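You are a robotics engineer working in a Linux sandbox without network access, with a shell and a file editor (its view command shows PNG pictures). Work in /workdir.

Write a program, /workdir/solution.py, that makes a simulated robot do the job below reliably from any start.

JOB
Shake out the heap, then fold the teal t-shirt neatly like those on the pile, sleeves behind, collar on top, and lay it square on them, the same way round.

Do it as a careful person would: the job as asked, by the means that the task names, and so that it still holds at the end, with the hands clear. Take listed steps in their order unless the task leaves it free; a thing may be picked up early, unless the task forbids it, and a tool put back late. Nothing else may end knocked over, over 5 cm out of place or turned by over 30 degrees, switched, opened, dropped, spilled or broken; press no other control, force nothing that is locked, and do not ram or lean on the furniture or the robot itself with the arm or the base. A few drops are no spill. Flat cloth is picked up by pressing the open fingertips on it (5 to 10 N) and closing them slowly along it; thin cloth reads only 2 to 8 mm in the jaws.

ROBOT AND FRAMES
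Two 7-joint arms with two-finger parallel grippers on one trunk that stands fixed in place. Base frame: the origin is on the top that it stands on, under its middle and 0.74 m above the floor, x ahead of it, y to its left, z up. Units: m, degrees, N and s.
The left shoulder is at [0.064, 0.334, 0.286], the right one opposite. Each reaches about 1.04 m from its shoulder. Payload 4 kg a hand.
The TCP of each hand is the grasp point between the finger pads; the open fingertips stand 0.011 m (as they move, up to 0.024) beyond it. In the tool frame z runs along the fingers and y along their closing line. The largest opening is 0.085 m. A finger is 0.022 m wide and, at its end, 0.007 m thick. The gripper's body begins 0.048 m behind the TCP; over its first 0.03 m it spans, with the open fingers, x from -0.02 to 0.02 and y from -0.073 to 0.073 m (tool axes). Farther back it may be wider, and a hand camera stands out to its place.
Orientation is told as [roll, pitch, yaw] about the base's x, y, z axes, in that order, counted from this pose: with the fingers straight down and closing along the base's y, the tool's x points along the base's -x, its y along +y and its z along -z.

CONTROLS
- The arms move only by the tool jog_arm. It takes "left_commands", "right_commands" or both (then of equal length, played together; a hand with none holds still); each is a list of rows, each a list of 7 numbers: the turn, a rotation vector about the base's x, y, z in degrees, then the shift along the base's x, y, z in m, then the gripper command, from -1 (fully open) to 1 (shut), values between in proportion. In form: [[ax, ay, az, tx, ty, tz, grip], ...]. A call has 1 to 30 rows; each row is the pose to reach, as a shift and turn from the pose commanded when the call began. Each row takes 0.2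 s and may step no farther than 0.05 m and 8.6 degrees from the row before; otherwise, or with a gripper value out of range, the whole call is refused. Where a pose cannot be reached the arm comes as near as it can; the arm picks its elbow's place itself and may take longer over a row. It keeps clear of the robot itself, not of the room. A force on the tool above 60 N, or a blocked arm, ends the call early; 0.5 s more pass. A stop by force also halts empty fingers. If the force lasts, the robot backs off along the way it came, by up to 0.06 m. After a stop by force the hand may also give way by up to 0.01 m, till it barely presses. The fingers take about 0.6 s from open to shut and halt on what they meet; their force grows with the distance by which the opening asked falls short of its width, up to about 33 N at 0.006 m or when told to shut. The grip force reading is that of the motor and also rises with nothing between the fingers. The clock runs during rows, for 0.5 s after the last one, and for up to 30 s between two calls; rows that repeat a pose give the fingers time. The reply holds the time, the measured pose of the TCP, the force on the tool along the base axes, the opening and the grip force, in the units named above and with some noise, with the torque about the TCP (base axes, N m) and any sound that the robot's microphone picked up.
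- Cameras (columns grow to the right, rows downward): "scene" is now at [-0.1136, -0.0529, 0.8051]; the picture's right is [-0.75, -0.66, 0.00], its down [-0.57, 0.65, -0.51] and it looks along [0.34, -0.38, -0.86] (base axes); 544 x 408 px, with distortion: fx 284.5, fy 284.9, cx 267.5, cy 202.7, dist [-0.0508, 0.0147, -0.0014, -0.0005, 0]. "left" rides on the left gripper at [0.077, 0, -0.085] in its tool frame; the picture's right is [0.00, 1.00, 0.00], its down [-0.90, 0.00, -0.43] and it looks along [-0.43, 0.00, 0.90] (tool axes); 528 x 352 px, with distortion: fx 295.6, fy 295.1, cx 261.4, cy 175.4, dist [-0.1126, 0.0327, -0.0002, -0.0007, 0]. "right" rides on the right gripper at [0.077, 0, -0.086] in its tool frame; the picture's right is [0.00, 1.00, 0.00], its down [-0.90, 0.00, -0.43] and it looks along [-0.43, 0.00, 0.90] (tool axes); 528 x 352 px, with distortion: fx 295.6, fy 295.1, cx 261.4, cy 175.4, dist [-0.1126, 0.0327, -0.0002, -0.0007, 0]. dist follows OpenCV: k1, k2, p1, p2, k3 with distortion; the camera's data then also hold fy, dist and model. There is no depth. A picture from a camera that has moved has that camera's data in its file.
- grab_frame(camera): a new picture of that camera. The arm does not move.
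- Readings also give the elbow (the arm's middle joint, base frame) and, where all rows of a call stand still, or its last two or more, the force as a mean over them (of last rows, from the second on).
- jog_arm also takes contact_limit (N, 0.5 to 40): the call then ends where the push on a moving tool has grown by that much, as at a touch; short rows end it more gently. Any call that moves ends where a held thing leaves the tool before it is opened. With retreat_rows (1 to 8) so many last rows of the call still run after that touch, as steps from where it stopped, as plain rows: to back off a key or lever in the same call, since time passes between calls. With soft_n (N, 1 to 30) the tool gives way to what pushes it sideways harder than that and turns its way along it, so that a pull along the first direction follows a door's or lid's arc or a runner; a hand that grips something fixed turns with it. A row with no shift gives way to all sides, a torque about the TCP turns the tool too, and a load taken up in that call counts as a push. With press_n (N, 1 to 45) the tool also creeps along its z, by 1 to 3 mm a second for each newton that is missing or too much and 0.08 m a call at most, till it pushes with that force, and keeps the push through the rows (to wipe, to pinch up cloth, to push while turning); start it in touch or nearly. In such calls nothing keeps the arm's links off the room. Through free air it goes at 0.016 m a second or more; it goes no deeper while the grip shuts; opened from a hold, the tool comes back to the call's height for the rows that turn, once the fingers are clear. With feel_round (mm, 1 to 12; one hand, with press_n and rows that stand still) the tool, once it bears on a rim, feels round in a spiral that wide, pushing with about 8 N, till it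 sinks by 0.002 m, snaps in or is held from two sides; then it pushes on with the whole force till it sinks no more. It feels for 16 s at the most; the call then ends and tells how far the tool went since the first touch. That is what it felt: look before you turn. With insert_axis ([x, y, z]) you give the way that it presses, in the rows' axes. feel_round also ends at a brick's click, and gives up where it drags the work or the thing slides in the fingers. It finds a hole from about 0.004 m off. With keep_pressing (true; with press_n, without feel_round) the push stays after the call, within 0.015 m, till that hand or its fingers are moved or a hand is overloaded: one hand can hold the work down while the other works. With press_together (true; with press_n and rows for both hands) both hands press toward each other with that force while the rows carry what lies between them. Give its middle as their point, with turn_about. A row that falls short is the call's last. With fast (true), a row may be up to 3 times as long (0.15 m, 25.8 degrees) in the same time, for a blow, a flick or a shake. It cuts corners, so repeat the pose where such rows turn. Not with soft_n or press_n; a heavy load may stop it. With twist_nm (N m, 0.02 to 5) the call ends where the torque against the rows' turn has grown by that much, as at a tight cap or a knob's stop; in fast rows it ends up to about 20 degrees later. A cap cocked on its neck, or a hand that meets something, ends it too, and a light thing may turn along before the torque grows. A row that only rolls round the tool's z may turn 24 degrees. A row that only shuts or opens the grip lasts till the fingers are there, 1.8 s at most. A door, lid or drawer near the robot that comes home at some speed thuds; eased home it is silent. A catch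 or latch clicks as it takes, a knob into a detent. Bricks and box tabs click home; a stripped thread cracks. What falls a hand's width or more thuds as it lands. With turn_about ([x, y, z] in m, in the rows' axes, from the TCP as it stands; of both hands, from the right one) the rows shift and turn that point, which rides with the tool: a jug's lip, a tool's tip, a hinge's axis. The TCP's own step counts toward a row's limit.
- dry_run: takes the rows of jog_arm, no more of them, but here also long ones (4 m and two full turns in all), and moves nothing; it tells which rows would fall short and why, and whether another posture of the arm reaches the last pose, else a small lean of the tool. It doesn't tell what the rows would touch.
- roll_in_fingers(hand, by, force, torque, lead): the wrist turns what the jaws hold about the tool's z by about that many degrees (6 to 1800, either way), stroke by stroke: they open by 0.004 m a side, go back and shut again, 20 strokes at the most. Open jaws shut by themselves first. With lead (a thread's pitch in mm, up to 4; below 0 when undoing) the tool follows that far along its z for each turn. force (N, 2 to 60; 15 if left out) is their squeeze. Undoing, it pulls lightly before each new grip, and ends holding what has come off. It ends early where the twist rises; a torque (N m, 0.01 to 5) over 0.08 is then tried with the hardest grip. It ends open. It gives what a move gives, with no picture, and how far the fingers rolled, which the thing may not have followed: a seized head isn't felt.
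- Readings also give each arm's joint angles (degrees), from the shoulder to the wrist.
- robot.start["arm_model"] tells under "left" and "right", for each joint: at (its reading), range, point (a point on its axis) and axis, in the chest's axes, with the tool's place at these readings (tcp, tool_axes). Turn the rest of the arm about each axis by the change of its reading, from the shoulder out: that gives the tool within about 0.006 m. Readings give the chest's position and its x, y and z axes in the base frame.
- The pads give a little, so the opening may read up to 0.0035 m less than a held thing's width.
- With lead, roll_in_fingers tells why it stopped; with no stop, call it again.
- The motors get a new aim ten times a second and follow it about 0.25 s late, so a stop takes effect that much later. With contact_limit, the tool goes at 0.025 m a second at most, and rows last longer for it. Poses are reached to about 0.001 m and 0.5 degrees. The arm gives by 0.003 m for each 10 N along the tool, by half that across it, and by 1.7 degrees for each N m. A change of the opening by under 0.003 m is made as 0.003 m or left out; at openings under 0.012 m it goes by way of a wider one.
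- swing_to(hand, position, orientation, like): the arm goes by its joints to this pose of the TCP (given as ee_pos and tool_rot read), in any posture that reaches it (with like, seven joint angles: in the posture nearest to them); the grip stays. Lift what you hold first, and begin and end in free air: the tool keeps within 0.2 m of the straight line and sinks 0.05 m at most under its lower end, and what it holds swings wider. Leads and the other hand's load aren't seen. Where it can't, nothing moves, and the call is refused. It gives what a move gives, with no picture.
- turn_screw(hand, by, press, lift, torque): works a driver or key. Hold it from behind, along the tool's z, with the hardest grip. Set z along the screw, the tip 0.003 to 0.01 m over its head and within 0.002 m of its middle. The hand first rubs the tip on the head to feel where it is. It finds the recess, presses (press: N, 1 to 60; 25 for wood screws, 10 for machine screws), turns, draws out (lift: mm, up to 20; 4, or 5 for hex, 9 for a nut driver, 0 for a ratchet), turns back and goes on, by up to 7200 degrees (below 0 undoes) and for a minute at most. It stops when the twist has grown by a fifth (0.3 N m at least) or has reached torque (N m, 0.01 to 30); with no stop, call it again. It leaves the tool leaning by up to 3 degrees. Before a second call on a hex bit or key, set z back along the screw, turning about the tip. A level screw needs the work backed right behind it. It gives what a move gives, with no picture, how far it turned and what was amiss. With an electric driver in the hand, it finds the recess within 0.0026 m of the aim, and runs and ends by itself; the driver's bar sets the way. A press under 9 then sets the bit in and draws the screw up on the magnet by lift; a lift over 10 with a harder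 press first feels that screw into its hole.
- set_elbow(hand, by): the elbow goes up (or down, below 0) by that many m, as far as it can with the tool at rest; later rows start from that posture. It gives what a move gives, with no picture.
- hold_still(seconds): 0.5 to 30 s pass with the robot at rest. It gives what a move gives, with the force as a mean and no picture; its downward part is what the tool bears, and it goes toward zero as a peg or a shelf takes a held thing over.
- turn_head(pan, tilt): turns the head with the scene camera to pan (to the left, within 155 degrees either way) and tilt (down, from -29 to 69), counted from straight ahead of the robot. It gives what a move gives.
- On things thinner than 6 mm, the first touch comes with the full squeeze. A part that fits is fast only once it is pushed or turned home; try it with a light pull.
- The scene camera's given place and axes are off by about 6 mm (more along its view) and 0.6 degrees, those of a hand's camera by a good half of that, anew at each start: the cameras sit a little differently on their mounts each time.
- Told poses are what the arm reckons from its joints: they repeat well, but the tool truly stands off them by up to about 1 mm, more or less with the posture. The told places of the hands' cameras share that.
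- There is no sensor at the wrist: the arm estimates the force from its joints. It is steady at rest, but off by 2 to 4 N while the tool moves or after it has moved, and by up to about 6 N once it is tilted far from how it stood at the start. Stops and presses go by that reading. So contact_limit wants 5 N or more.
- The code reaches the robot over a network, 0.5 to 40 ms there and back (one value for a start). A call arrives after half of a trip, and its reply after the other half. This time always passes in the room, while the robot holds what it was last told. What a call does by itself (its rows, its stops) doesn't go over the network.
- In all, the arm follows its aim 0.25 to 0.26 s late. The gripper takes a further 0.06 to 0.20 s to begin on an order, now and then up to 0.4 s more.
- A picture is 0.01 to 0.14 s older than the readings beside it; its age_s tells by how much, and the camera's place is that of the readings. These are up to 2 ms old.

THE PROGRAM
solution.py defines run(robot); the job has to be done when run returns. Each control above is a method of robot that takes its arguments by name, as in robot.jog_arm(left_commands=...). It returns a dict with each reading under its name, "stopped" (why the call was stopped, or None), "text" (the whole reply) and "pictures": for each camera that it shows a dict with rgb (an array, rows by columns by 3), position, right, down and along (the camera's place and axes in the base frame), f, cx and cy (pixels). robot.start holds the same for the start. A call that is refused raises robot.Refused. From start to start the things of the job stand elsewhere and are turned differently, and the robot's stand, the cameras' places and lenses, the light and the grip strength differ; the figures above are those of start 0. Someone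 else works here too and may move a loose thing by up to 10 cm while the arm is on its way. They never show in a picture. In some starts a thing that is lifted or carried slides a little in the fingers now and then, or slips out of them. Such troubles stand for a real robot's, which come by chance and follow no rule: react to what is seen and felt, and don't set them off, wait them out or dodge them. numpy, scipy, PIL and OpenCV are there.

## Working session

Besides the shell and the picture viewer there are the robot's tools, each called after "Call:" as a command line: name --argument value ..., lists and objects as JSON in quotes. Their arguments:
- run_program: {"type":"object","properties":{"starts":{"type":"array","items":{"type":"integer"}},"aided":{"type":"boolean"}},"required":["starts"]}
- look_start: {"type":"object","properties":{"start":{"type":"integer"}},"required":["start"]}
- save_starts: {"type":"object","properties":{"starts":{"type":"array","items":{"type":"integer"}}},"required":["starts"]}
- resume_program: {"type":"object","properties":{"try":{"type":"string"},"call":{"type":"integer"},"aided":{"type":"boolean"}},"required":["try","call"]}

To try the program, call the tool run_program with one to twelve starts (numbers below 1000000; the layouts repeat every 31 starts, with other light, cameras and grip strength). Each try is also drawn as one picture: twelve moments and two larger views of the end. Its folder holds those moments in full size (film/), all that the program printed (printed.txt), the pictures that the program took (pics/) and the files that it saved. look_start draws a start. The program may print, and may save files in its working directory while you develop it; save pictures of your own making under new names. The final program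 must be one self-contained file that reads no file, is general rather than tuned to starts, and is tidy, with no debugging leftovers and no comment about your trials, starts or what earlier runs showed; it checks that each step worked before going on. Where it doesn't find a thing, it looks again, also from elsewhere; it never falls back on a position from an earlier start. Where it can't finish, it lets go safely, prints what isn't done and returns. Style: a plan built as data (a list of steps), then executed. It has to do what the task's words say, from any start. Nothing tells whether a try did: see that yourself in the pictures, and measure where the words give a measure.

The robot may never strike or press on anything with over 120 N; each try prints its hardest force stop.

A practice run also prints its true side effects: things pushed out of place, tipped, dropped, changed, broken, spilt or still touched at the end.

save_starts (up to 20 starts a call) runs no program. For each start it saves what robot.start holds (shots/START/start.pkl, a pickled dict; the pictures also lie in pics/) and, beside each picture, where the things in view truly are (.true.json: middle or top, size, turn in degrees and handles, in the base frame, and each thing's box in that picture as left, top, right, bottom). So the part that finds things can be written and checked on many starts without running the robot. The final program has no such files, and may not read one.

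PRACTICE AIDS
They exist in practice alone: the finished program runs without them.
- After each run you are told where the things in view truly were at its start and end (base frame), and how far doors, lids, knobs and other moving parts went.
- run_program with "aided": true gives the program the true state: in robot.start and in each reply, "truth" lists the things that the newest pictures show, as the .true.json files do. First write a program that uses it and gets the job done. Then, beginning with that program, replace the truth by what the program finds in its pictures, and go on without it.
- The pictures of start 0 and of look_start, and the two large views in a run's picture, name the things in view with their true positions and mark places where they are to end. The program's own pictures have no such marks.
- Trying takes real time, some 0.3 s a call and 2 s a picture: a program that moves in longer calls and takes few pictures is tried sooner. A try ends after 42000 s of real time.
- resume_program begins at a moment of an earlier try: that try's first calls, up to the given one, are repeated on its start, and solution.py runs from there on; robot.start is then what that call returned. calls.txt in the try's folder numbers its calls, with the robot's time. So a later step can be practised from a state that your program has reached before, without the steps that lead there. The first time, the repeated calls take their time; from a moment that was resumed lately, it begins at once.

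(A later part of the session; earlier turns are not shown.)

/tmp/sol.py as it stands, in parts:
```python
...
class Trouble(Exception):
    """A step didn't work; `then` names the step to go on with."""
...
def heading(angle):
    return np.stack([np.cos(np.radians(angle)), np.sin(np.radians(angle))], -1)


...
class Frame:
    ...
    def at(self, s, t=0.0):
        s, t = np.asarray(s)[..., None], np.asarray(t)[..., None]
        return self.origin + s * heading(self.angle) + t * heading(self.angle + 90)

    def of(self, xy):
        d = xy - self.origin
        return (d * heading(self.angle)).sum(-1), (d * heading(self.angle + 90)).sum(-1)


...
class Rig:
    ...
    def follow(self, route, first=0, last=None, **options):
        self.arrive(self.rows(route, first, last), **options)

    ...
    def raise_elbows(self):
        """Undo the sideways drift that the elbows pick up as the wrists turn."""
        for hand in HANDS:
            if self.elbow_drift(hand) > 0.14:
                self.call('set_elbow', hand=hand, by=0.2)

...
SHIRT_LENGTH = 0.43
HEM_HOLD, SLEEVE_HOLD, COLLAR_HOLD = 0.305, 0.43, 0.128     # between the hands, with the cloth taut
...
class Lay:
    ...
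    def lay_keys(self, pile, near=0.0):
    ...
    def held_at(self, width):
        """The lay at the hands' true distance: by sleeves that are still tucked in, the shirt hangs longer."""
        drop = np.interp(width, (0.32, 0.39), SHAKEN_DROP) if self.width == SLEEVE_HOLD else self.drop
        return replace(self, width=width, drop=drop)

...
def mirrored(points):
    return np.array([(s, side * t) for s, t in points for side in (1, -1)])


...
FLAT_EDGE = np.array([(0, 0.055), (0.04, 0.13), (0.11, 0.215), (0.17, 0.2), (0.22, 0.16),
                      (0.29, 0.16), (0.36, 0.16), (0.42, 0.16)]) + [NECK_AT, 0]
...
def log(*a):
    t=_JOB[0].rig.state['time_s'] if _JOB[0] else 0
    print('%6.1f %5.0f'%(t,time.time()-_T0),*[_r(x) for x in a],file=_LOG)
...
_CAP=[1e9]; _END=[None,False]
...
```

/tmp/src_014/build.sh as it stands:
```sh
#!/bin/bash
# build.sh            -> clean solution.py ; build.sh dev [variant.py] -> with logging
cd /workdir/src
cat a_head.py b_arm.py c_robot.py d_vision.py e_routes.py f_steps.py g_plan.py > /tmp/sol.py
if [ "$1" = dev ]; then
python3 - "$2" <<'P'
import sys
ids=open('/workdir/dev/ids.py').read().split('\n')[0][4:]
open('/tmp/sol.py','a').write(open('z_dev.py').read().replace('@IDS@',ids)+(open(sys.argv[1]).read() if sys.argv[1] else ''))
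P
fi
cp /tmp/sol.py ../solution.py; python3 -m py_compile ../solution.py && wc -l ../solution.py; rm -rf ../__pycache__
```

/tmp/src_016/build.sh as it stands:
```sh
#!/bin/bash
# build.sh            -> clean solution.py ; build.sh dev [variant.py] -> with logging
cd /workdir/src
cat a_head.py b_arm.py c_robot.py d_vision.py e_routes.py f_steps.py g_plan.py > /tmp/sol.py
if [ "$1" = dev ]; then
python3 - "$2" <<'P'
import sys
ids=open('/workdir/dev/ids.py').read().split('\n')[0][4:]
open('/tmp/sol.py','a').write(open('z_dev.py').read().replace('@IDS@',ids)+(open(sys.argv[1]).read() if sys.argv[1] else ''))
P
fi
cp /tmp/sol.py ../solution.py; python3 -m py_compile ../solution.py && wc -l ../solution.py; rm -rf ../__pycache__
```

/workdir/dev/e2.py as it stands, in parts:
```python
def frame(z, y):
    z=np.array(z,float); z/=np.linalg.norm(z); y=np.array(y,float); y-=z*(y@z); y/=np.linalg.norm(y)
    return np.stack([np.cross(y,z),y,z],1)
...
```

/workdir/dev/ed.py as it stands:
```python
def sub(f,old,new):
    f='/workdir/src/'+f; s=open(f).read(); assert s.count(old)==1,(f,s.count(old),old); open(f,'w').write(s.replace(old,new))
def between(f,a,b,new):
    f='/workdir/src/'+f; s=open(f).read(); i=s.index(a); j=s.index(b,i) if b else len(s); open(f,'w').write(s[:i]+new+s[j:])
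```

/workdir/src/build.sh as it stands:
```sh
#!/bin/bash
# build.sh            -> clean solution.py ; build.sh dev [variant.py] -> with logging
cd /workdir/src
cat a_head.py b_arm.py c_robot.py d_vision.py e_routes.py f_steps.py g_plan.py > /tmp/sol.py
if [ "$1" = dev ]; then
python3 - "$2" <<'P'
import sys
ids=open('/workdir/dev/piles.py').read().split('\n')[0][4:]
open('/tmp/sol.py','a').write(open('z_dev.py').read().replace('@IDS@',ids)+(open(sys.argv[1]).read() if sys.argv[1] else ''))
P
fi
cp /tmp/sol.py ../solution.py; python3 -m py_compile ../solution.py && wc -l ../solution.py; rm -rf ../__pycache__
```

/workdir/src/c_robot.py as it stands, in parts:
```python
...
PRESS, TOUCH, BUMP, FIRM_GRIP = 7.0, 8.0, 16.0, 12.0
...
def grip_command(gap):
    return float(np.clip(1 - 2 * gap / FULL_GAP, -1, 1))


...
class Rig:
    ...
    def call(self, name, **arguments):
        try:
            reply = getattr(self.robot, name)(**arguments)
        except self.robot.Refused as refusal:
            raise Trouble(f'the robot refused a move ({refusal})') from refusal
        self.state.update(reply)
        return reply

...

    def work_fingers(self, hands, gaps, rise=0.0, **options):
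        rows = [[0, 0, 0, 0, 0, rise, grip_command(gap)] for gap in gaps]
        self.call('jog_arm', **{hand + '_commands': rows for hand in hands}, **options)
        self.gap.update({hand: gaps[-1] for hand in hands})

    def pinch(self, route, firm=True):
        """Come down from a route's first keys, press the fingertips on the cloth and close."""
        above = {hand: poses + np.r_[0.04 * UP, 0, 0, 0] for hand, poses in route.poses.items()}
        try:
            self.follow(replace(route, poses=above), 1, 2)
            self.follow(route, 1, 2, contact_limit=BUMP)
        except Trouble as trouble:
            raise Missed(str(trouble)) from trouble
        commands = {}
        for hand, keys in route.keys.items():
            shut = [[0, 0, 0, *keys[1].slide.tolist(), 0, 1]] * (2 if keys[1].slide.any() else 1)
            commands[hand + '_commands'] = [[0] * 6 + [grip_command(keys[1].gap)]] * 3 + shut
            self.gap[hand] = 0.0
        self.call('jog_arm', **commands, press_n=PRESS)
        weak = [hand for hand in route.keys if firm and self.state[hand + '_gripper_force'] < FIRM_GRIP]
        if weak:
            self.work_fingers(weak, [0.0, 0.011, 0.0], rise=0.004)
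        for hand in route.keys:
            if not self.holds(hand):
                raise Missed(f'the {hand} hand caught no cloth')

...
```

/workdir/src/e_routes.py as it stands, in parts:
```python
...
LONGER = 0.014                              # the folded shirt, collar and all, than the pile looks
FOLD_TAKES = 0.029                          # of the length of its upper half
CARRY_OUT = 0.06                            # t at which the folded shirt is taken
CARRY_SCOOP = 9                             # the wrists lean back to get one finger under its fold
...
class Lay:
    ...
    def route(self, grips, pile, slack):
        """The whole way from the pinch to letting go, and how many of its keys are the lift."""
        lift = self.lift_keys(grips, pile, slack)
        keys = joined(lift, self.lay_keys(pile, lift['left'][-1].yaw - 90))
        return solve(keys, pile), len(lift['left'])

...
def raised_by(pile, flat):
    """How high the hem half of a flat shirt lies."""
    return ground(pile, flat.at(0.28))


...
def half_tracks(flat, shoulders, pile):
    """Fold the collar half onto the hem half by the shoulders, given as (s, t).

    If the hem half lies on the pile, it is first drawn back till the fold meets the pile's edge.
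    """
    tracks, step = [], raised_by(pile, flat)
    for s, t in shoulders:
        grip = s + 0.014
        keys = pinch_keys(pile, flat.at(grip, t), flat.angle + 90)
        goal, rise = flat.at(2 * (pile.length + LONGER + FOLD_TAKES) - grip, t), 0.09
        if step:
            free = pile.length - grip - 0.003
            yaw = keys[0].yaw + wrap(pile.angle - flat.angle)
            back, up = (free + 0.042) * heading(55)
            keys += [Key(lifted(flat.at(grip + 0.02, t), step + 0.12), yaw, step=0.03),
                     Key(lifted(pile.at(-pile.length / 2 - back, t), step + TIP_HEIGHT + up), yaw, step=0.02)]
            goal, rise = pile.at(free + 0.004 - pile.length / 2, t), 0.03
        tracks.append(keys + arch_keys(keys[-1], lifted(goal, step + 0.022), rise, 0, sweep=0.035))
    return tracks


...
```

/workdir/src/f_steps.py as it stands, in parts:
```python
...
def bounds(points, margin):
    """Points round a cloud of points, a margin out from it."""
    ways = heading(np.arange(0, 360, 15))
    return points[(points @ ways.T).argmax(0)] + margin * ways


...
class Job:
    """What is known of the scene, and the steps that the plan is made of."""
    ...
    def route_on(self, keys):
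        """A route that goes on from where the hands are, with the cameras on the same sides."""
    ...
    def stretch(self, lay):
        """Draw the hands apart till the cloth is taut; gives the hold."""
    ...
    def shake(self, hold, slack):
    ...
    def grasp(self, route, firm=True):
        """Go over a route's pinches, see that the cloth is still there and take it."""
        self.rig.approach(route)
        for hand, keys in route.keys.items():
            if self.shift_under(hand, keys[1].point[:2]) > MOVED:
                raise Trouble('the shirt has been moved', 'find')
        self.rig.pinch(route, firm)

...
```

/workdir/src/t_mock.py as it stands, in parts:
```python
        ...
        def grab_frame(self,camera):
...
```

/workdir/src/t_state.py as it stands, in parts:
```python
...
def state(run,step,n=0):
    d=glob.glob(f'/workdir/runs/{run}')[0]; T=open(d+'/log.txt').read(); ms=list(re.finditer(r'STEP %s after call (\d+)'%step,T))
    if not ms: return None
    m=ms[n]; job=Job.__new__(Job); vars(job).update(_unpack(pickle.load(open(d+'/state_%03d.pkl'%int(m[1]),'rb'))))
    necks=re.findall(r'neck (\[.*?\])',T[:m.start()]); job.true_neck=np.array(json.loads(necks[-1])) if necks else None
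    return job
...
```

```bash
cd /workdir/src; export PYTHONPATH=.:../dev:$PYTHONPATH; (python3 ../dev/flatq2.py '02[7-9]_*' '03[0-5]_*' > /tmp/fq2.txt &  python3 ../dev/ends.py '02[89]_*' '03[0-5]_*' > /tmp/ends.txt; wait); python3 - <<'E'
import re
q={}
for l in open('/tmp/fq2.txt'):
    m=re.match(r'(\w) (\w+) (\w+) (\S+) 0 L ?(\d+) \[(.*?)\]',l)
    if m: q[m[4]]=(m[1],m[2],m[3],int(m[5]),float(m[6].split()[1]))
rows=[]
for l in open('/tmp/ends.txt'):
    m=re.match(r'(\w) (\S+) L.*sh +(\d+) +(-\d+) fold +(\d+) +(-\d+)',l)
    if m and m[2] in q: rows.append((*q[m[2]][:3],q[m[2]][4],int(m[3])-int(m[4]),q[m[2]][3],m[2]))
for r in sorted(rows): print(*r)
E
```

```text
B fwd down 151.0 206 11 035_600
B fwd down 160.0 190 3 028_344
B fwd down 166.0 184 11 030_414
B fwd up 124.0 210 26 030_429
B fwd up 129.0 202 16 028_357
B fwd up 130.0 200 1 032_497
B fwd up 131.0 206 26 031_460
B fwd up 135.0 172 21 031_455
B fwd up 135.0 212 1 034_559
B fwd up 137.0 218 16 029_388
B fwd up 139.0 194 18 028_359
B fwd up 139.0 208 16 031_481
B fwd up 141.0 214 16 030_419
B fwd up 141.0 220 3 031_468
B fwd up 142.0 176 18 030_421
B fwd up 142.0 180 6 030_409
B fwd up 142.0 182 21 034_579
B fwd up 143.0 190 6 035_595
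B fwd up 144.0 202 6 032_502
B fwd up 144.0 208 21 032_517
B fwd up 146.0 196 2 029_374
B fwd up 148.0 186 26 035_615
B fwd up 148.0 200 3 030_406
B fwd up 149.0 186 18 031_452
B fwd up 151.0 180 3 035_592
B fwd up 151.0 186 3 031_437
B fwd up 151.0 190 16 031_450
B fwd up 151.0 193 4 030_407
B fwd up 152.0 178 2 030_405
B fwd up 153.0 186 4 034_562
B fwd up 154.0 186 18 035_607
B fwd up 154.0 192 2 035_591
B fwd up 154.0 208 21 030_424
B fwd up 157.0 212 3 029_375
B fwd up 162.0 196 1 030_404
T back down 153.0 170 28 029_400
T back down 156.0 190 15 029_387
T back down 158.0 206 28 030_431
T back down 159.0 180 19 034_577
T back down 159.0 182 0 029_372
T back down 159.0 182 15 028_356
T back down 159.0 188 15 035_604
T back down 160.0 184 28 034_586
T back down 160.0 198 19 029_391
T back down 160.0 198 28 028_369
T back down 160.0 202 0 028_341
T back down 161.0 210 19 032_515
T back down 162.0 180 29 034_587
T back down 163.0 180 30 029_402
T back down 163.0 188 29 029_401
T back down 166.0 182 19 028_360
T back down 167.0 180 0 035_589
T back down 168.0 191 28 032_524
T back up 139.0 198 9 033_536
T fwd up 132.0 224 9 032_505
T fwd up 133.0 230 13 033_540
T fwd up 134.0 208 5 028_346
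T fwd up 135.0 196 5 032_501
T fwd up 136.0 202 20 030_423
T fwd up 138.0 204 5 034_563
T fwd up 139.0 188 14 029_386
T fwd up 140.0 210 8 028_349
T fwd up 142.0 218 27 033_554
T fwd up 143.0 204 17 033_544
T fwd up 144.0 196 13 028_354
T fwd up 144.0 210 27 034_585
T fwd up 144.0 218 8 031_442
T fwd up 146.0 194 9 029_381
T fwd up 146.0 200 12 034_570
T fwd up 146.0 200 17 035_606
T fwd up 146.0 204 13 034_571
T fwd up 148.0 204 8 033_535
T fwd up 149.0 180 22 031_456
T fwd up 150.0 200 5 029_377
T fwd up 151.0 192 20 033_547
T fwd up 151.0 198 25 035_614
T fwd up 151.0 204 8 034_566
T fwd up 151.0 204 25 033_552
T fwd up 151.0 206 24 033_551
T fwd up 151.0 210 7 033_534
T fwd up 152.0 202 8 032_504
T fwd up 153.0 206 12 033_539
T fwd up 154.0 188 20 032_516
T fwd up 155.0 186 10 031_444
T fwd up 155.0 186 20 031_454
T fwd up 155.0 190 10 033_537
T fwd up 155.0 192 7 034_565
T fwd up 156.0 194 9 031_443
T fwd up 156.0 242 12 032_508
T fwd up 157.0 182 23 033_550
```

```bash
cd /workdir; ls runs/035_start606 runs/035_start606/film | head -80; sed -n '/STEP shake/,/STEP left/p' runs/035_start606/log.txt | cut -c1-260; grep -m3 "truth own" runs/033_start540/log.txt | cut -c1-400; sed -n '/STEP measure/,/STEP left/p' runs/033_start540/log.txt | cut -c1-400
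```

```text
runs/035_start606:
calls.txt
close11.png
film
film.png
log.txt
pics
printed.txt
solution.py
state_000.pkl
state_002.pkl
state_017.pkl
state_032.pkl
state_048.pkl
state_065.pkl
state_068.pkl
state_082.pkl
state_096.pkl
state_106.pkl
state_109.pkl
state_113.pkl
state_125.pkl
state_134.pkl
v01_find.png
v02_find.png
v03_find.png
v04_shake.png
v05_spread.png
v06_measure.png
v07_leftside.png
v08_rightside.png
v09_fetch.png
v10_size.png
v11_check.png

runs/035_start606/film:
00_0s.png
01_16s.png
02_47s.png
03_67s.png
04_86s.png
05_140s.png
06_156s.png
07_190s.png
08_232s.png
09_276s.png
10_332s.png
11_382s.png
  88.5   317 STEP shake after call 32
 124.3   340    swing_to right 0.03 [23.5, 42.9, -11.9, 52.5, -9.7, 84.6, 88.7]
 125.7   342    look v04_shake.png right eye [0.517, 0.072, 0.381]
 125.7   343    route 1.3 l at [0.604, 0.127] yaw 26 lean 6/19 r at [0.421, 0.037] yaw 26 lean 0/30
 137.9   351    shift left 0.009
 138.8   352    shift right 0.004
 145.3   441    pinched l w0.0048 g41 z0.027 F[0.8, 1.6, 6.7] r w0.0040 g44 z0.027 F[-0.7, 0.7, 7.2]
 153.9   663    STOP jog_arm stopped in row 5 (left hand): the force on the tool changed by as much as was asked; the commanded pose now lies on the 
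 153.9   663    taut 0.437 l w0.0048 g42 z0.351 F[-1.3, -1.9, -0.4] r w0.0036 g44 z0.351 F[1.0, 3.6, 1.0]
 162.5   852 STEP spread after call 48
 171.1   858    look v05_spread.png right eye [0.385, 0.028, 0.561]
 171.1   858    front up True
 171.1   859    route 4.4 l at [0.337, 0.244] yaw 234 lean 6/30 r at [0.179, 0.023] yaw 54 lean 0/19
 185.9   869    shift left 0.004
 186.7   870    shift right 0.006
 192.4   910    pinched l w0.0023 g44 z0.027 F[1.2, -0.9, 7.7] r w0.0027 g44 z0.026 F[0.1, 2.3, 6.2]
 197.4   992    STOP jog_arm stopped in row 2 (left hand): the force on the tool changed by as much as was asked; the commanded pose now lies on the 
 197.4   992    elbow off left 0.132 twist -13 [0.8, -20.2, -32.0, 87.9, -7.6, 109.3, 41.0]
 197.4   992    taut 0.31 l w0.0023 g44 z0.472 F[1.7, -2.9, -0.6] r w0.0027 g44 z0.472 F[-0.1, 5.1, 0.8]
 206.3  1128 STEP measure after call 65
 211.0  1132    look v06_measure.png left eye [0.282, 0.104, 0.563]
 211.0  1133    outline s 0.0 0.436 0.03:-116/98 0.06:-165/162 0.12:-231/222 0.18:-189/200 0.24:-155/154 0.30:-153/152 0.36:-152/153 0.40:-153/154
 211.0  1133 STEP left side after call 68
  16.2    11    truth own [[0.5, 0.152, 0.001], [0.511, 0.08, 0.002], [0.409, 0.02, 0.001], [0.583, 0.13, 0.001]] neck [0.488, -0.011, 0.005] top 0.109 open 0.2
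  28.2    27    truth own [[0.5, 0.152, 0.001], [0.511, 0.08, 0.002], [0.409, 0.02, 0.001], [0.583, 0.13, 0.001]] neck [0.488, -0.011, 0.005] top 0.109 open 0.2
  40.5    35    truth own [[0.5, 0.152, 0.001], [0.511, 0.08, 0.002], [0.409, 0.02, 0.001], [0.583, 0.13, 0.001]] neck [0.488, -0.011, 0.005] top 0.109 open 0.2
 203.9  1215 STEP measure after call 68
 212.4  1222    truth own [[0.445, 0.263, 0.02], [0.605, 0.005, 0.021], [0.392, -0.203, 0.001], [0.183, 0.141, 0.012]] neck [0.177, -0.093, 0.002] top 0.035 open 0.93
 212.4  1222    look v07_measure.png left eye [0.373, 0.028, 0.562]
 212.4  1222    outline s 0.0 0.44 0.03:-108/95 0.06:-147/155 0.12:-210/204 0.18:-178/186 0.24:-155/156 0.30:-156/157 0.36:-155/152 0.40:-159/152
 212.4  1222 STEP left side after call 72
```

```bash
sort /tmp/ends.txt | grep -v "^B" | cut -c1-150; grep "^B" /tmp/ends.txt | grep -E "03[45]|~" | cut -c1-150
```

```text
D 029_386 L14 pile 216 182 strip 438 w 3.6 4.0 len 221 pr 123 | s -110 112 pr 106 sh  94  -94 fold  84  -88 aside   0 turn -1
D~ 1 [ 216.  182.  438.    4.    4.  221.  123. -110.  112.  106.   94.  -94.   84.  -88.    0.   -1.] 
D~ sd [0. 0. 0. 0. 0. 0. 0. 0. 0. 0. 0. 0. 0. 0. 0. 0.]
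F 028_346 L 5 pile 220 184 strip 442 w 2.4 3.3 len 233 pr 126 | s -118 106 pr 108 sh 104 -104 fold  81  -94 aside -14 turn -3
F 028_349 L 8 pile 221 185 strip 444 w 2.3 3.5 len 244 pr 138 | s -128 116 pr 126 sh  98 -112 fold  83 -100 aside -14 turn -3
F 028_354 L13 pile 219 184 strip 443 w 1.6 4.8 len 229 pr 137 | s -122 115 pr 126 sh  86 -110 fold  78  -94 aside -14 turn -2
F 029_377 L 5 pile 216 182 strip 440 w 1.9 4.3 len 230 pr 125 | s -116 114 pr 123 sh 106  -94 fold  78  -81 aside  -5 turn  0
F 029_381 L 9 pile 219 184 strip 441 w 3.2 3.2 len 233 pr 133 | s -120 112 pr 120 sh  86 -108 fold  80  -99 aside -12 turn  0
F 030_423 L20 pile 216 183 strip 443 w 3.2 3.7 len 226 pr 117 | s -112 106 pr 108 sh  90 -112 fold  84  -93 aside   2 turn -2
F 031_442 L 8 pile 217 182 strip 446 w 4.2 4.2 len 236 pr 132 | s -122 106 pr 114 sh 104 -114 fold  85  -94 aside  -0 turn -2
F 031_443 L 9 pile 216 182 strip 442 w 3.6 3.6 len 233 pr 139 | s -114 121 pr 126 sh  88 -106 fold  78  -88 aside  -0 turn  0
F 031_444 L10 pile 219 184 strip 448 w 4.2 4.2 len 212 pr 116 | s -110 104 pr 106 sh  98  -88 fold  86  -80 aside  -0 turn  0
F 031_454 L20 pile 218 184 strip 444 w 2.9 4.0 len 215 pr 120 | s -104 112 pr 110 sh  86 -100 fold  82  -80 aside  -0 turn -2
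F 031_456 L22 pile 218 183 strip 436 w 4.0 3.3 len 224 pr 122 | s -110 108 pr 110 sh  92  -88 fold  86  -82 aside   2 turn -2
F 032_501 L 5 pile 217 182 strip 440 w 3.2 3.2 len 224 pr 119 | s -122 106 pr 108 sh 110  -86 fold  98  -82 aside   2 turn  3
F 032_504 L 8 pile 219 184 strip 438 w 2.3 3.5 len 225 pr 121 | s -116 102 pr 100 sh 106  -96 fold  88  -91 aside  -2 turn -2
F 032_505 L 9 pile 216 181 strip 443 w 3.9 3.9 len 233 pr 124 | s -112 112 pr 110 sh 116 -108 fold  98  -91 aside   8 turn -1
F 032_508 L12 pile 222 188 strip 445 w 2.7 3.7 len 226 pr 128 | s -122 111 pr 118 sh 112 -130 fold  95 -100 aside  -6 turn -6
F 032_516 L20 pile 216 183 strip 447 w 2.7 4.0 len 224 pr 118 | s -106 108 pr 100 sh  94  -94 fold  92  -86 aside   9 turn  2
F 033_534 L 7 pile 217 183 strip 440 w 3.2 3.7 len 233 pr 131 | s -118 114 pr 120 sh 100 -110 fold  79 -100 aside  -0 turn  0
F 033_535 L 8 pile 221 188 strip 443 w 2.8 3.5 len 231 pr 128 | s -124 106 pr 118 sh  88 -116 fold  80 -106 aside  -4 turn -2
F 033_537 L10 pile 215 180 strip 433 w 2.5 3.1 len 226 pr 117 | s -116 101 pr 102 sh 102  -88 fold  82  -84 aside   6 turn  4
F 033_539 L12 pile 220 186 strip 437 w 3.2 3.2 len 232 pr 134 | s -118 116 pr 125 sh 100 -106 fold  82  -83 aside   7 turn  0
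F 033_540 L13 pile 220 184 strip 442 w 4.3 3.5 len 214 pr 129 | s -110 112 pr 106 sh 132  -98 fold  88  -86 aside   0 turn  1
F 033_544 L17 pile 216 184 strip 425 w 3.9 3.9 len 229 pr 129 | s -120 105 pr 114 sh 100 -104 fold  82  -82 aside -18 turn -6
F 033_547 L20 pile 219 185 strip 447 w 3.2 4.0 len 228 pr 126 | s -132 103 pr 112 sh 104  -88 fold  90  -80 aside   8 turn  4
F 033_550 L23 pile 218 183 strip 434 w 2.9 4.0 len 215 pr 120 | s -114 102 pr 104 sh  88  -94 fold  76  -84 aside   0 turn  0
F 033_551 L24 pile 219 184 strip 442 w 3.2 4.5 len 225 pr 124 | s -116 102 pr 104 sh 100 -106 fold  84  -88 aside   4 turn  1
F 033_552 L25 pile 219 184 strip 444 w 3.3 4.5 len 237 pr 128 | s -126 102 pr 110 sh 102 -102 fold  84  -90 aside  -2 turn  0
F 033_554 L27 pile 220 185 strip 451 w 2.9 2.3 len 233 pr 121 | s -124 103 pr  98 sh 110 -108 fold  87  -95 aside   2 turn  0
F 034_563 L 5 pile 220 186 strip 439 w 3.5 3.2 len 235 pr 132 | s -120 124 pr 133 sh 116  -88 fold 100  -80 aside   4 turn  0
F 034_565 L 7 pile 217 182 strip 427 w 2.1 3.2 len 231 pr 126 | s -120 102 pr 116 sh  96  -96 fold  81  -88 aside  -8 turn  0
F 034_566 L 8 pile 221 185 strip 442 w 2.7 3.2 len 243 pr 135 | s -130 106 pr 124 sh 106  -98 fold  92  -92 aside  -1 turn -7
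F 034_570 L12 pile 220 186 strip 438 w 3.6 3.2 len 215 pr 116 | s -110 106 pr 109 sh 112  -88 fold  96  -81 aside   6 turn  0
F 034_571 L13 pile 218 183 strip 440 w 1.9 3.8 len 241 pr 125 | s -126 104 pr 114 sh 108  -96 fold  83  -85 aside -10 turn -4
F 034_585 L27 pile 218 185 strip 438 w 3.6 4.4 len 219 pr 132 | s -114 112 pr 114 sh 102 -108 fold  84  -88 aside   6 turn  3
F 035_606 L17 pile 222 189 strip 437 w 2.3 3.6 len 234 pr 133 | s -122 110 pr 120 sh 104  -96 fold  86  -88 aside  -8 turn -3
F 035_614 L25 pile 220 184 strip 446 w 3.1 3.7 len 231 pr 131 | s -126 105 pr 120 sh 108  -90 fold  88  -80 aside   5 turn -2
F~ 35 [ 219.  184.  442.    3.    4.  230.  126. -118.  106.  114.  102. -100.   84.  -88.    0.    0.] 
F~ sd [ 2.  2.  5.  1.  1.  8.  7.  7.  6.  9. 10. 10.  6.  7.  7.  3.]
K 028_341 L 0 pile 215 182 strip 436 w 3.5 3.2 len 221 pr 131 | s -104 121 pr 122 sh 108  -94 fold  83  -77 aside  -9 turn -3
K 028_356 L15 pile 219 185 strip 443 w 3.2 4.0 len 229 pr 143 | s -122 115 pr 132 sh  86  -96 fold  80  -80 aside  -6 turn -3
K 028_360 L19 pile 217 184 strip 449 w 2.3 3.2 len 246 pr 143 | s -118 115 pr 126 sh  88  -94 fold  79  -90 aside -10 turn  1
K 028_369 L28 pile 216 184 strip 432 w 2.9 3.5 len 233 pr 161 | s -116 126 pr 150 sh  84 -114 fold  82  -90 aside -18 turn -6
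K 029_372 L 0 pile 215 181 strip 433 w 4.3 4.3 len 226 pr 141 | s -112 121 pr 135 sh  84  -98 fold  78  -87 aside   4 turn  0
K 029_387 L15 pile 215 183 strip 444 w 2.2 3.7 len 234 pr 135 | s -112 117 pr 124 sh  86 -104 fold  80  -88 aside -14 turn -2
K 029_391 L19 pile 220 186 strip 445 w 3.2 2.1 len 243 pr 145 | s -120 113 pr 128 sh  86 -112 fold  78 -104 aside -18 turn -4
K 029_400 L28 pile 213 182 strip 443 w 4.1 3.2 len 224 pr 138 | s -104 119 pr 122 sh  84  -86 fold  78  -86 aside  -5 turn  2
K 029_401 L29 pile 217 186 strip 434 w 4.0 3.2 len 250 pr 153 | s -124 118 pr 140 sh  86 -102 fold  80  -94 aside -16 turn -1
K 029_402 L30 pile 218 184 strip 436 w 3.5 2.9 len 247 pr 148 | s -120 115 pr 134 sh  94  -86 fold  86  -79 aside  10 turn  3
K 030_431 L28 pile 215 186 strip 441 w 4.2 2.3 len 244 pr 150 | s -116 118 pr 134 sh 102 -104 fold  84  -87 aside   2 turn  1
K 032_515 L19 pile 218 185 strip 435 w 4.7 3.1 len 248 pr 148 | s -126 123 pr 134 sh  96 -114 fold  98 -103 aside -10 turn -7
K 032_524 L28 pile 220 187 strip 445 w 3.3 3.3 len 254 pr 149 | s -129 113 pr 141 sh  93  -98 fold  94  -91 aside  -8 turn -2
K 033_536 L 9 pile 219 184 strip 450 w 4.4 4.4 len 225 pr 136 | s -104 124 pr 118 sh 102  -96 fold  92  -86 aside  16 turn  3
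K 034_577 L19 pile 215 183 strip 434 w 3.6 3.2 len 223 pr 139 | s -110 108 pr 124 sh  90  -90 fold  82  -78 aside  -2 turn -6
K 034_586 L28 pile 216 185 strip 438 w 2.7 3.2 len 238 pr 139 | s -116 112 pr 129 sh  86  -98 fold  80  -84 aside  -4 turn  0
K 034_587 L29 pile 218 185 strip 439 w 2.9 3.5 len 239 pr 143 | s -119 110 pr 133 sh  90  -90 fold  88  -81 aside  -4 turn -2
K 035_589 L 0 pile 218 184 strip 445 w 4.6 4.9 len 242 pr 155 | s -110 124 pr 144 sh  86  -94 fold  82  -81 aside  -4 turn -2
K 035_604 L15 pile 218 186 strip 443 w 3.2 3.6 len 240 pr 148 | s -123 114 pr 137 sh 100  -88 fold  94  -80 aside  14 turn  4
K~ 19 [ 217.  184.  441.    4.    3.  239.  143. -116.  117.  133.   88.  -96.   82.  -86.   -5.   -2.] 
K~ sd [ 2.  2.  5.  1.  1. 10.  7.  7.  5.  8.  7.  9.  6.  7. 10.  3.]
B 034_559 L 1 pile 222 188 strip 416 w 4.3 4.1 len 236 pr 118 | s -120 103 pr 111 sh  94 -118 fold  84 -108 aside   6 turn -1
B 034_562 L 4 pile 221 186 strip 408 w 3.5 4.0 len 235 pr 128 | s -120 119 pr 128 sh  90  -96 fold  96  -82 aside   2 turn -6
B 034_579 L21 pile 215 180 strip 415 w 3.2 3.8 len 229 pr 118 | s -108 109 pr 110 sh  98  -84 fold  80  -80 aside  12 turn  7
B 035_591 L 2 pile 217 185 strip 398 w 2.9 3.3 len 231 pr 142 | s -116 123 pr 128 sh 106  -86 fold  86  -86 aside  -4 turn -1
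B 035_592 L 3 pile 220 186 strip 407 w 2.4 4.4 len 234 pr 121 | s -122 100 pr 114 sh  88  -92 fold  82  -82 aside   6 turn -3
B 035_595 L 6 pile 220 186 strip 397 w 3.9 3.6 len 236 pr 130 | s -112 111 pr 116 sh  90 -100 fold  89  -88 aside   2 turn -1
B 035_600 L11 pile 222 188 strip 407 w 2.8 2.4 len 239 pr 138 | s -126 109 pr 131 sh  86 -120 fold  82  -94 aside -17 turn -9
B 035_607 L18 pile 220 184 strip 400 w 3.2 2.4 len 234 pr 129 | s -120 113 pr 124 sh  86 -100 fold  78  -82 aside -10 turn -7
B 035_615 L26 pile 219 185 strip 400 w 4.0 4.8 len 233 pr 137 | s -120 114 pr 130 sh  98  -88 fold  86  -82 aside  10 turn  2
B~ 35 [ 220.  186.  405.    3.    4.  235.  128. -114.  113.  116.   96.  -96.   89.  -86.    4.    0.] 
B~ sd [ 2.  2.  6.  1.  1.  3. 13.  5.  9. 12.  8. 12.  9. 10. 15.  5.]
```

```bash
cd /workdir/src; cp -r ../src ../old/ctx20; export PYTHONPATH=.:../dev:$PYTHONPATH; python3 - <<'E'
from ed import *
sub('c_robot.py',"""        weak = [hand for hand in route.keys if firm and self.state[hand + '_gripper_force'] < FIRM_GRIP]
        if weak:
            self.work_fingers(weak, [0.0, 0.011, 0.0], rise=0.004)
""","""        for rise in (0.004, 0.001, 0.0):
            weak = [hand for hand in route.keys if firm and self.state[hand + '_gripper_force'] < FIRM_GRIP]
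            if weak:
                self.work_fingers(weak, [0.0, 0.011, 0.0], rise)
""")
sub('c_robot.py',"""    def work_fingers(self, hands, gaps, rise=0.0, **options):
        rows = [[0, 0, 0, 0, 0, rise, grip_command(gap)] for gap in gaps]
        self.call('jog_arm', **{hand + '_commands': rows for hand in hands}, **options)
""","""    def work_fingers(self, hands, gaps, rise=0.0):
        rows = [[0, 0, 0, 0, 0, rise, grip_command(gap)] for gap in gaps]
        self.call('jog_arm', **{hand + '_commands': rows for hand in hands})
""")
sub('e_routes.py',"""FOLD_TAKES = 0.029                          # of the length of its upper half
""","""FOLD_TAKES = 0.018, 0.029                   # of the upper half's length, going to the robot and from it
""")
sub('e_routes.py',"""    tracks, step = [], raised_by(pile, flat)
    for s, t in shoulders:""","""    tracks, step = [], raised_by(pile, flat)
    fold = pile.length + LONGER + np.interp(heading(flat.angle)[0], (-0.5, 0.5), FOLD_TAKES)
    for s, t in shoulders:""")
sub('e_routes.py',"flat.at(2 * (pile.length + LONGER + FOLD_TAKES) - grip, t)","flat.at(2 * fold - grip, t)")
E
cat v19.py; cat t_mock.py | head -130
```

```text
_WAIT=[0]
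def variant(s):
    global CARRY_OUT
    CARRY_OUT={7:0.06,12:0.06,13:0.045,17:0.045,23:0.045,24:0.045,8:0.045}.get(s,0.032); _WAIT[0]=s in (7,13,25); log('variant',s,CARRY_OUT)
def _trace(rig,tag):
    out=rig.robot.grab_frame(camera='scene'); _CALLS[0]+=1; _N[0]+=1
    cv2.imwrite('s%02d_%s.png'%(_N[0],tag),np.array(out['pictures']['scene']['rgb'])[...,::-1])
    t=[t for t in out.get('truth') or [] if t['name']=='teal t-shirt']; h=_JOB[0].hold(); f=Frame(h[:2],h[3])
    if t and 'own_corners' in t[0]:
        P=np.array(t[0]['own_corners']+[t[0]['neck']]); log('   trace',tag,'z %.3f'%h[2],*['%s(%.0f %.0f %.0f)'%(n,*(1000*np.array(f.of(p[:2]))),1000*(p[2]-h[2])) for n,p in zip(('hem','hem','slv','slv','neck'),P)])
def _stk(job):
    goal=job.pile if job.on_pile else replace(job.pile,origin=job.pile.at(0.0,DRIFT))
    route=solve_either(carry_tracks(job.folded,goal,job.pile,job.deeper),job.pile); job.grasp(route,False); rig=job.rig
    if job.stackings or not hasattr(rig.robot,'dry_run'): rig.follow(route,2)
    else:
        _trace(rig,'pinched'); rig.follow(route,2,4); _trace(rig,'lifted')
        if _WAIT[0]:
            for w in (2,6): rig.call('hold_still',seconds=w); _trace(rig,'wait')
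        rig.follow(route,4,-7); _trace(rig,'over'); rig.follow(route,-7,-3); _trace(rig,'down'); rig.follow(route,-3)
    job.stackings+=1
Job.stack=_stk
def _chk(job):
    try: _cs2(job)
    except Trouble as e: log('   check says',e)
    if job.stackings<2: raise Trouble('forced','top')
Job.check_stack=_chk
_CAP[0]=520; _END[0]='unfold'
"""python3 t_mock.py starts... : runs ../solution.py (dev build) on a kinematic mock"""
import sys,os,time,pickle,glob,json; sys.path.insert(0,'/workdir/dev')
from common import truth,load,loadpic
import numpy as np, cv2
SRC=open('/workdir/solution.py').read()
TAB=pickle.load(open('/workdir/dev/tables.pkl','rb'))
HEAP=np.array([(0.13,0),(0.11,0.05),(0.085,0.055),(0.06,0.08),(0.02,0.065),(-0.04,0.06),(-0.08,0.045),(-0.07,0.015),(-0.12,0.005),(-0.095,-0.075),(-0.075,-0.07),(-0.05,-0.087),(0.03,-0.095),(0.08,-0.075)])
def half(p): return np.array(list(p)+[(s,-t) for s,t in p[::-1]])
FLAT=half([(0.008,0),(0,0.055),(0.02,0.095),(0.06,0.16),(0.11,0.22),(0.18,0.2),(0.19,0.16),(0.415,0.16)])
SHAKEN=half([(0.03,0),(0.03,0.16),(0.22,0.165),(0.27,0.21),(0.33,0.21),(0.28,0.08),(0.24,0)])
DOTS=[((0.0,0),(230,225,50)),((0.02,-0.034),(40,170,90)),((0.06,-0.034),(45,125,220)),((0.08,0),(140,80,200)),((0.06,0.034),(200,60,65)),((0.02,0.034),(240,130,70))]
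def terms(G,a,pile):
    g=type('g',(),G)
    body=g.gap_between(a.balls[...,:-1,:],g.ARM_RADII[:-1],g.BODY_BALLS[:,:3],g.BODY_BALLS[:,3])
    own=(g.norm(a.balls[...,:7,:]-a.shoulder)-g.ARM_RADII[:7]-0.07).min(-1)
    low=(a.balls[...,2:6,2]-g.ARM_RADII[2:6]).min(-1)
    return 'span %.2f bend %.0f twist %.0f rad %.2f body %.3f own %.3f low %.3f'%(a.span,a.bend,a.twist,a.radius,body,own,low)
def mock(s):
    os.makedirs(f'/tmp/mock/{s}',exist_ok=True); os.chdir(f'/tmp/mock/{s}')
    for f in glob.glob('*.png'): os.remove(f)
    G={}; exec(SRC,G); g=type('g',(),G); Frame,R=G['Frame'],G['Rotation']
    tr=truth(s); p=[t for t in tr if 'folded' in t['name'] and t['centre'][2]>0.02][0]
    pile=G['Box'](np.array(p['centre'][:2]),p['yaw']+90,0.222,0.184,0.04)
    oc=np.array([t for t in tr if t['name']=='teal t-shirt'][0]['own_corners'])[:,:2]
    W=dict(frame=Frame(oc[2:].mean(0),G['bearing'](oc[3]-oc[2])),poly=HEAP,dots=None,taut=0.41)
    class Refused(Exception): pass
    class Rob:
        def __init__(self):
            self.start=dict(load(s),truth=tr); self.st={k:v for k,v in self.start.items() if k not in ('pictures','truth')}; self.t=0; self.cpu=time.process_time()
        def axes(self,h): return R.from_euler('xyz',self.st[h+'_tool_rot'],degrees=True).as_matrix()*[-1,1,-1]
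        def put(self,h,pos,ax):
            st=self.st; st[h+'_ee_pos']=list(map(float,pos)); st[h+'_tool_rot']=R.from_matrix(ax*[-1,1,-1]).as_euler('xyz',degrees=True).tolist()
            lean=np.degrees(np.arccos(np.clip(-ax[2,2],-1,1)))*G['unit'](-ax[:2,2]); pose=np.r_[pos-G['tcp_shift'](ax),0,lean]
            x,y,_=ax[:,0]@G['tool_axes'](pose); pose[3]=-np.degrees(np.arctan2(y,x)); a=G['Arm'](h,pose)
            st[h+'_elbow']=a.elbow.tolist(); st[h+'_joint angles']=[0,10,0,90,0,80,float(a.twist)*(-1 if h=='left' else 1)]
            return a
        def out(self,dt,stopped=None,**k):
            self.t+=dt+time.process_time()-self.cpu; self.st['time_s']=self.t; o=dict(self.st,stopped=stopped,text='',**k); self.cpu=time.process_time(); return o
        def swing_to(self,hand,position,orientation,like):
            a=self.put(hand,position,R.from_euler('xyz',orientation,degrees=True).as_matrix()*[-1,1,-1]); return self.out(5)
        def set_elbow(self,**k): return self.out(2)
        def turn_head(self,**k): return self.out(1)
        def hold_still(self,seconds): return self.out(seconds)
        def jog_arm(self,fast=False,press_n=None,contact_limit=None,**k):
            c={h[:-9]:np.array(v) for h,v in k.items() if h.endswith('_commands')}; n=len(next(iter(c.values()))); m=3 if fast else 1; stopped=None
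            base={h:(np.array(self.st[h+'_ee_pos']),self.axes(h)) for h in c}
            for h,rows in c.items():
                if len(rows)!=n or n>30: raise Refused('count')
                r=np.vstack([np.zeros(7),rows]); q=R.from_rotvec(r[:,:3],degrees=True)
                if np.linalg.norm(np.diff(r[:,3:6],axis=0),axis=1).max()>0.05*m or np.degrees((q[1:]*q[:-1].inv()).magnitude()).max()>8.6*m: raise Refused('step too far')
            worst=0
            for i in range(n):
                A={h:self.put(h,base[h][0]+c[h][i,3:6],R.from_rotvec(c[h][i,:3],degrees=True).as_matrix()@base[h][1]) if h in c else self.put(h,np.array(self.st[h+'_ee_pos']),self.axes(h)) for h in ('left','right')}
                v=[float(A[h].strain(None if G['_STEP'][0] in ('fetch','return') else pile)) for h in A]+[float(A['left'].crowding(A['right'].balls))]
                if max(v)>worst: worst=max(v); why=np.round(v,1).tolist(),i,n,G['_STEP'][0],terms(G,A['left' if v[0]>v[1] else 'right'],pile)
                if contact_limit and contact_limit<10 and len(c)==1 and self.st[list(c)[0]+'_ee_pos'][2]<0.067: h=list(c)[0]; self.st[h+'_ee_pos'][2]=0.066; stopped='force'; break
                if contact_limit and contact_limit<10 and len(c)==2 and np.linalg.norm(np.subtract(self.st['left_ee_pos'],self.st['right_ee_pos']))>W['taut']-0.035: stopped='force'; break
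            if worst>4: G['log']('   MOCK strain l,r,crowd',why)
            for h in c:
                gap=(1-c[h][-1,6])*0.0425; self.st[h+'_width']=max(gap,0.006); self.st[h+'_gripper_force']=30 if gap<1e-4 else 0
            return self.out(0.2*n+0.5+(2 if press_n or contact_limit else 0),stopped)
        def grab_frame(self,camera):
            if camera=='scene': return self.out(0,pictures=self.start['pictures'])
            t=time.process_time()
            d=dict(self.start['pictures'][camera]); ax=self.axes(camera); ca=ax@G['HAND_CAMERA_AXES']; ca/=np.linalg.norm(ca,axis=0)
            d.update(position=np.array(self.st[camera+'_ee_pos'])+ax@G['HAND_CAMERA'],right=ca[:,0],down=ca[:,1],along=ca[:,2])
            im=np.zeros_like(d['rgb']); im[:]=(190,155,105); d['rgb']=im; P=G['Picture'](d,np.zeros((0,3)),[],False,{'left':(0.004,-0.006),'right':(-0.007,0.002)}[camera])
            def poly(xy,z,col):
                xy=np.vstack([np.linspace(a,b,12) for a,b in zip(xy,np.roll(xy,-1,0))]); px=P.pixels(G['lifted'](xy,z)); px=px[px[:,0]>-9000]
                if len(px)>2: cv2.fillPoly(im,[np.round(px*16).astype(np.int32)],col,cv2.LINE_AA,4)
            def dots(f,z):
                for (a,b),col in DOTS: poly(G['ring'](f.at(a,b),0.018),z,col)
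            poly(pile.at(*(np.array([(1,1),(1,-1),(-1,-1),(-1,1)])*[0.111,0.092]).T),0.03,(65,170,170)); dots(Frame(pile.at(-0.015),pile.angle+180),0.04)
            xy=W['frame'].at(*W['poly'].T); z=W.get('z',0.008)
            poly(xy,z,(65,170,170))
            if W['dots']: dots(W['dots'],z)
            self.cpu+=time.process_time()-t
            return self.out(0,pictures={camera:d})
    Rob.Refused=Refused
    J=G['Job']; sal=J.shake_and_lay
    def sal2(self,lay,*a,**k):
        W['taut']=lay.width+0.01; o=sal(self,lay,*a,**k); W.update(frame=lay.frame if lay.run<0.35 else Frame(lay.frame.at(0.035),lay.frame.angle),poly=SHAKEN if lay.run<0.35 else FLAT if lay.run>0.42 else np.where(FLAT[:,:1]>0.185,FLAT*[0.93,0.92],FLAT),dots=None,z=0.008)
        if lay.width<0.2: W.update(frame=Frame(lay.frame.at(lay.run+0.01),lay.frame.angle+180),poly=FLAT*[1,0.72])
        if lay.run<0.35 and ((self.rig_first_left_is_3)==lay.forward): W['dots']=Frame(lay.frame.at(0.2),lay.frame.angle+180)
        return o
    J.shake_and_lay=sal2
    pin=G['Rig'].pinch
    def pin2(self,route,*a,**k):
        job=G['_JOB'][0]; step=G['_STEP'][0]
        if os.environ.get('KEYS')==step:
            for h,ps in route.poses.items():
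                for q in ps: a_=G['Arm'](h,q); G['log']('   MOCK key',h[0],np.round(q[:3],2).tolist(),np.round(q[3:]).tolist(),round(float(a_.strain(pile)),1),terms(G,a_,pile))
        if step=='shake': job.rig_first_left_is_3=bool(np.linalg.norm(route.poses['left'][1,:2]-oc[3])<0.06) if W['poly'] is HEAP else bool(W['frame'].of(route.poses['left'][1,:2])[1]>0)
        if 'side' in step:
            k_=1 if 'left' in step else -1; q=W['poly'].copy(); q[:,1]=k_*np.minimum(k_*q[:,1],0.092); W['poly']=q
        if step=='half':
            f=Frame(pile.at(-0.38),pile.angle) if job.on_pile else W['frame']; W.update(frame=Frame(f.at(0.38),f.angle),poly=np.array([(1,1),(1,-1),(-1,-1),(-1,1)])*[0.117,0.088],dots=Frame(f.at(0.365),f.angle+180),z=0.06 if job.on_pile else 0.02)
        if step=='unstack': f=job.flat; W.update(frame=Frame(f.at(0.38),f.angle),dots=Frame(f.at(0.365),f.angle+180),z=0.02)
        if step=='stack': W.update(frame=pile,dots=Frame(pile.at(-0.015),pile.angle+180),z=0.06)
        return pin(self,route,*a,**k)
    G['Rig'].pinch=pin2
    pp=J.push_pile
    def pp2(self,goal):
        pp(self,goal); pile.origin=self.pile.origin
        if G['_STEP'][0]=='return': W.update(dots=Frame(pile.at(-0.015),pile.angle+180))
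    J.push_pile=pp2
    ron=J.route_on
    def ron2(self,keys):
        r=ron(self,keys)
        if os.environ.get('KEYS')=='on':
            for h,ps in r.poses.items():
                for q in ps: a_=G['Arm'](h,q); G['log']('   MOCK key',h[0],np.round(q[:3],2).tolist(),np.round(q[3:]).tolist(),round(float(a_.strain(pile)),1),terms(G,a_,pile))
        return r
    J.route_on=ron2
    try: G['run'](Rob())
    except Exception as e:
        import traceback; G['log']('CRASH',traceback.format_exc())
    return s
if __name__=='__main__':
    from multiprocessing import Pool
    cv2.setNumThreads(1)
    L=[int(a) for a in sys.argv[1:]] or list(range(31))
    for s in Pool(2).imap(mock,L):
        lines=open(f'/tmp/mock/{s}/log.txt').read().split('\n')
        print(s,'t',lines[-2].split()[0] if lines[-2].split() else '','routes',' '.join(l.split()[3] for l in lines if ' route ' in l),*['\n     '+l[15:190] for l in lines if 'TROUBLE' in l or 'MOCK s' in l or 'Error' in l][:3])
```

```bash
cd /workdir/src; cat > v20.py <<'E'
_V={'first':1,'second':1,'n':0}
def variant(s):
    _V.update(first=3 if s in (5,20,18,27) else 1,second=0 if s in (22,17,1,8,18) else 1); log('variant',s,_V)
def _trace(rig,tag,frame=None):
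    out=rig.robot.grab_frame(camera='scene'); _CALLS[0]+=1; _N[0]+=1; d=out['pictures']['scene']
    pickle.dump((dict(d),frame and (frame.origin,frame.angle)),open('s%02d_%s.pkl'%(_N[0],tag),'wb'))
    t=[t for t in out.get('truth') or [] if t['name']=='teal t-shirt']
    if t and 'own_corners' in t[0]:
        P=np.array(t[0]['own_corners']+[t[0]['neck']]); log('   trace',tag,*['%s(%.0f %.0f %.0f)'%(n,*(1000*np.array(frame.of(p[:2]))),1000*p[2]) for n,p in zip(('hem','hem','slv','slv','neck'),P)],'open',t[0].get('lies_open'))
_sal=Job.shake_and_lay
def _sal2(self,lay,route,lift_count):
    if lay.width!=HEM_HOLD: return _sal(self,lay,route,lift_count)
    rig=self.rig; first=_V['n']==0; _V['n']+=1; f=lay.frame
    self.grasp(route); _trace(rig,'pinched',f)
    self.laid, self.collar, self.on_pile = None, None, False
    self.around = bounds(lay.frame.at(*mirrored(FLAT_EDGE * [lay.run / SHIRT_LENGTH, 1]).T), 0.04)
    rig.follow(route, 2, lift_count); rig.raise_elbows()
    hold = self.stretch(lay); _trace(rig,'hung',f)
    for _ in range(_V['first'] if first else 1):
        self.shake(hold if not _ else self.hold(), 0.0 if _ else 0.012); _trace(rig,'shaken',f)
    K=lambda part:{h:t[part] for h,t in lay.held_at(hold[4] - 0.008).lay_keys(self.pile, hold[3]).items()}
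    if first:
        rig.follow(self.route_on(K(slice(0,6))),1); _trace(rig,'laid1',f)
        rig.follow(self.route_on(K(slice(4,None,-1))),1); _trace(rig,'hung2',f)
        if _V['second']: self.shake(self.hold(),0.0); _trace(rig,'shaken2',f)
    r=self.route_on(K(slice(None))); rig.follow(r,1,7); _trace(rig,'laid2' if first else 'laid3',f); rig.follow(r,7)
    self.laid = lay.frame
    return hold[4]
Job.shake_and_lay=_sal2
_mf=Job.measure_flat
def _mf2(job):
    _mf(job); log('   FULL',np.mean([job.out(k,0.05) for k in (1,-1)]))
    if _V['n']==1 and not job.on_pile: raise Trouble('forced','spread')
Job.measure_flat=_mf2
_CAP[0]=620; _END[0]='unfold'
E
./build.sh dev v20.py; export PYTHONPATH=.:../dev:$PYTHONPATH; OMP_NUM_THREADS=1 OPENBLAS_NUM_THREADS=1 timeout 500 python3 t_mock.py 5 16; grep -E "trace|FULL|STEP|variant" /tmp/mock/5/log.txt | cut -c1-120
```

```text
2079 ../solution.py
5 t 487.8 routes 0.0 3.6 3.3 3.1 4.0 2.0 15.6 16.3 
     OUBLE forced -> spread l w0.0850 g0 z0.270 F[0.0, 0.0, 0.0] r w0.0850 g0 z0.451 F[0.0, 0.0, 0.0] 
      MOCK strain l,r,crowd ([0.0, 0.0, 6.6], 3, 4, 'left side', 'span 0.60 bend 60 twist -51 rad 0.59 body 0.031 own 0.464 low 0.102') 
      MOCK strain l,r,crowd ([0.2, 4.8, 0.6], 1, 2, 'half', 'span 0.26 bend 17 twist -108 rad 0.26 body 0.039 own 0.170 low 0.058')
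16 t 354.1 routes 0.0 12.2 4.6 0.4 0.3 10.3 8.7 
      MOCK strain l,r,crowd ([0.4, 9.0, 0.0], 1, 15, 'shake', 'span 0.37 bend 31 twist -33 rad 0.36 body 0.008 own 0.237 low 0.092')
   0.0     0 variant 5 {'first': 3, 'second': 1, 'n': 0}
   0.0     0 STEP ready after call 0
  10.0     0 STEP cameras after call 2
  44.9     2 STEP find after call 17
  71.6    41 STEP shake after call 32
 149.4    41 STEP spread after call 48
 220.7    43 STEP measure after call 84
 248.1    43    FULL 0.151
 249.9    43 STEP spread after call 96
 297.1    45 STEP measure after call 120
 324.6    45    FULL 0.151
 324.6    45 STEP left side after call 131
 359.4    46 STEP right side after call 145
 394.5    46 STEP trim after call 159
 394.5    46 STEP half after call 159
 420.4    46 STEP fetch after call 169
 426.1    46 STEP size after call 172
 431.9    47 STEP stack after call 175
 466.2    48 STEP check after call 187
 476.9    48 STEP clear after call 191
```

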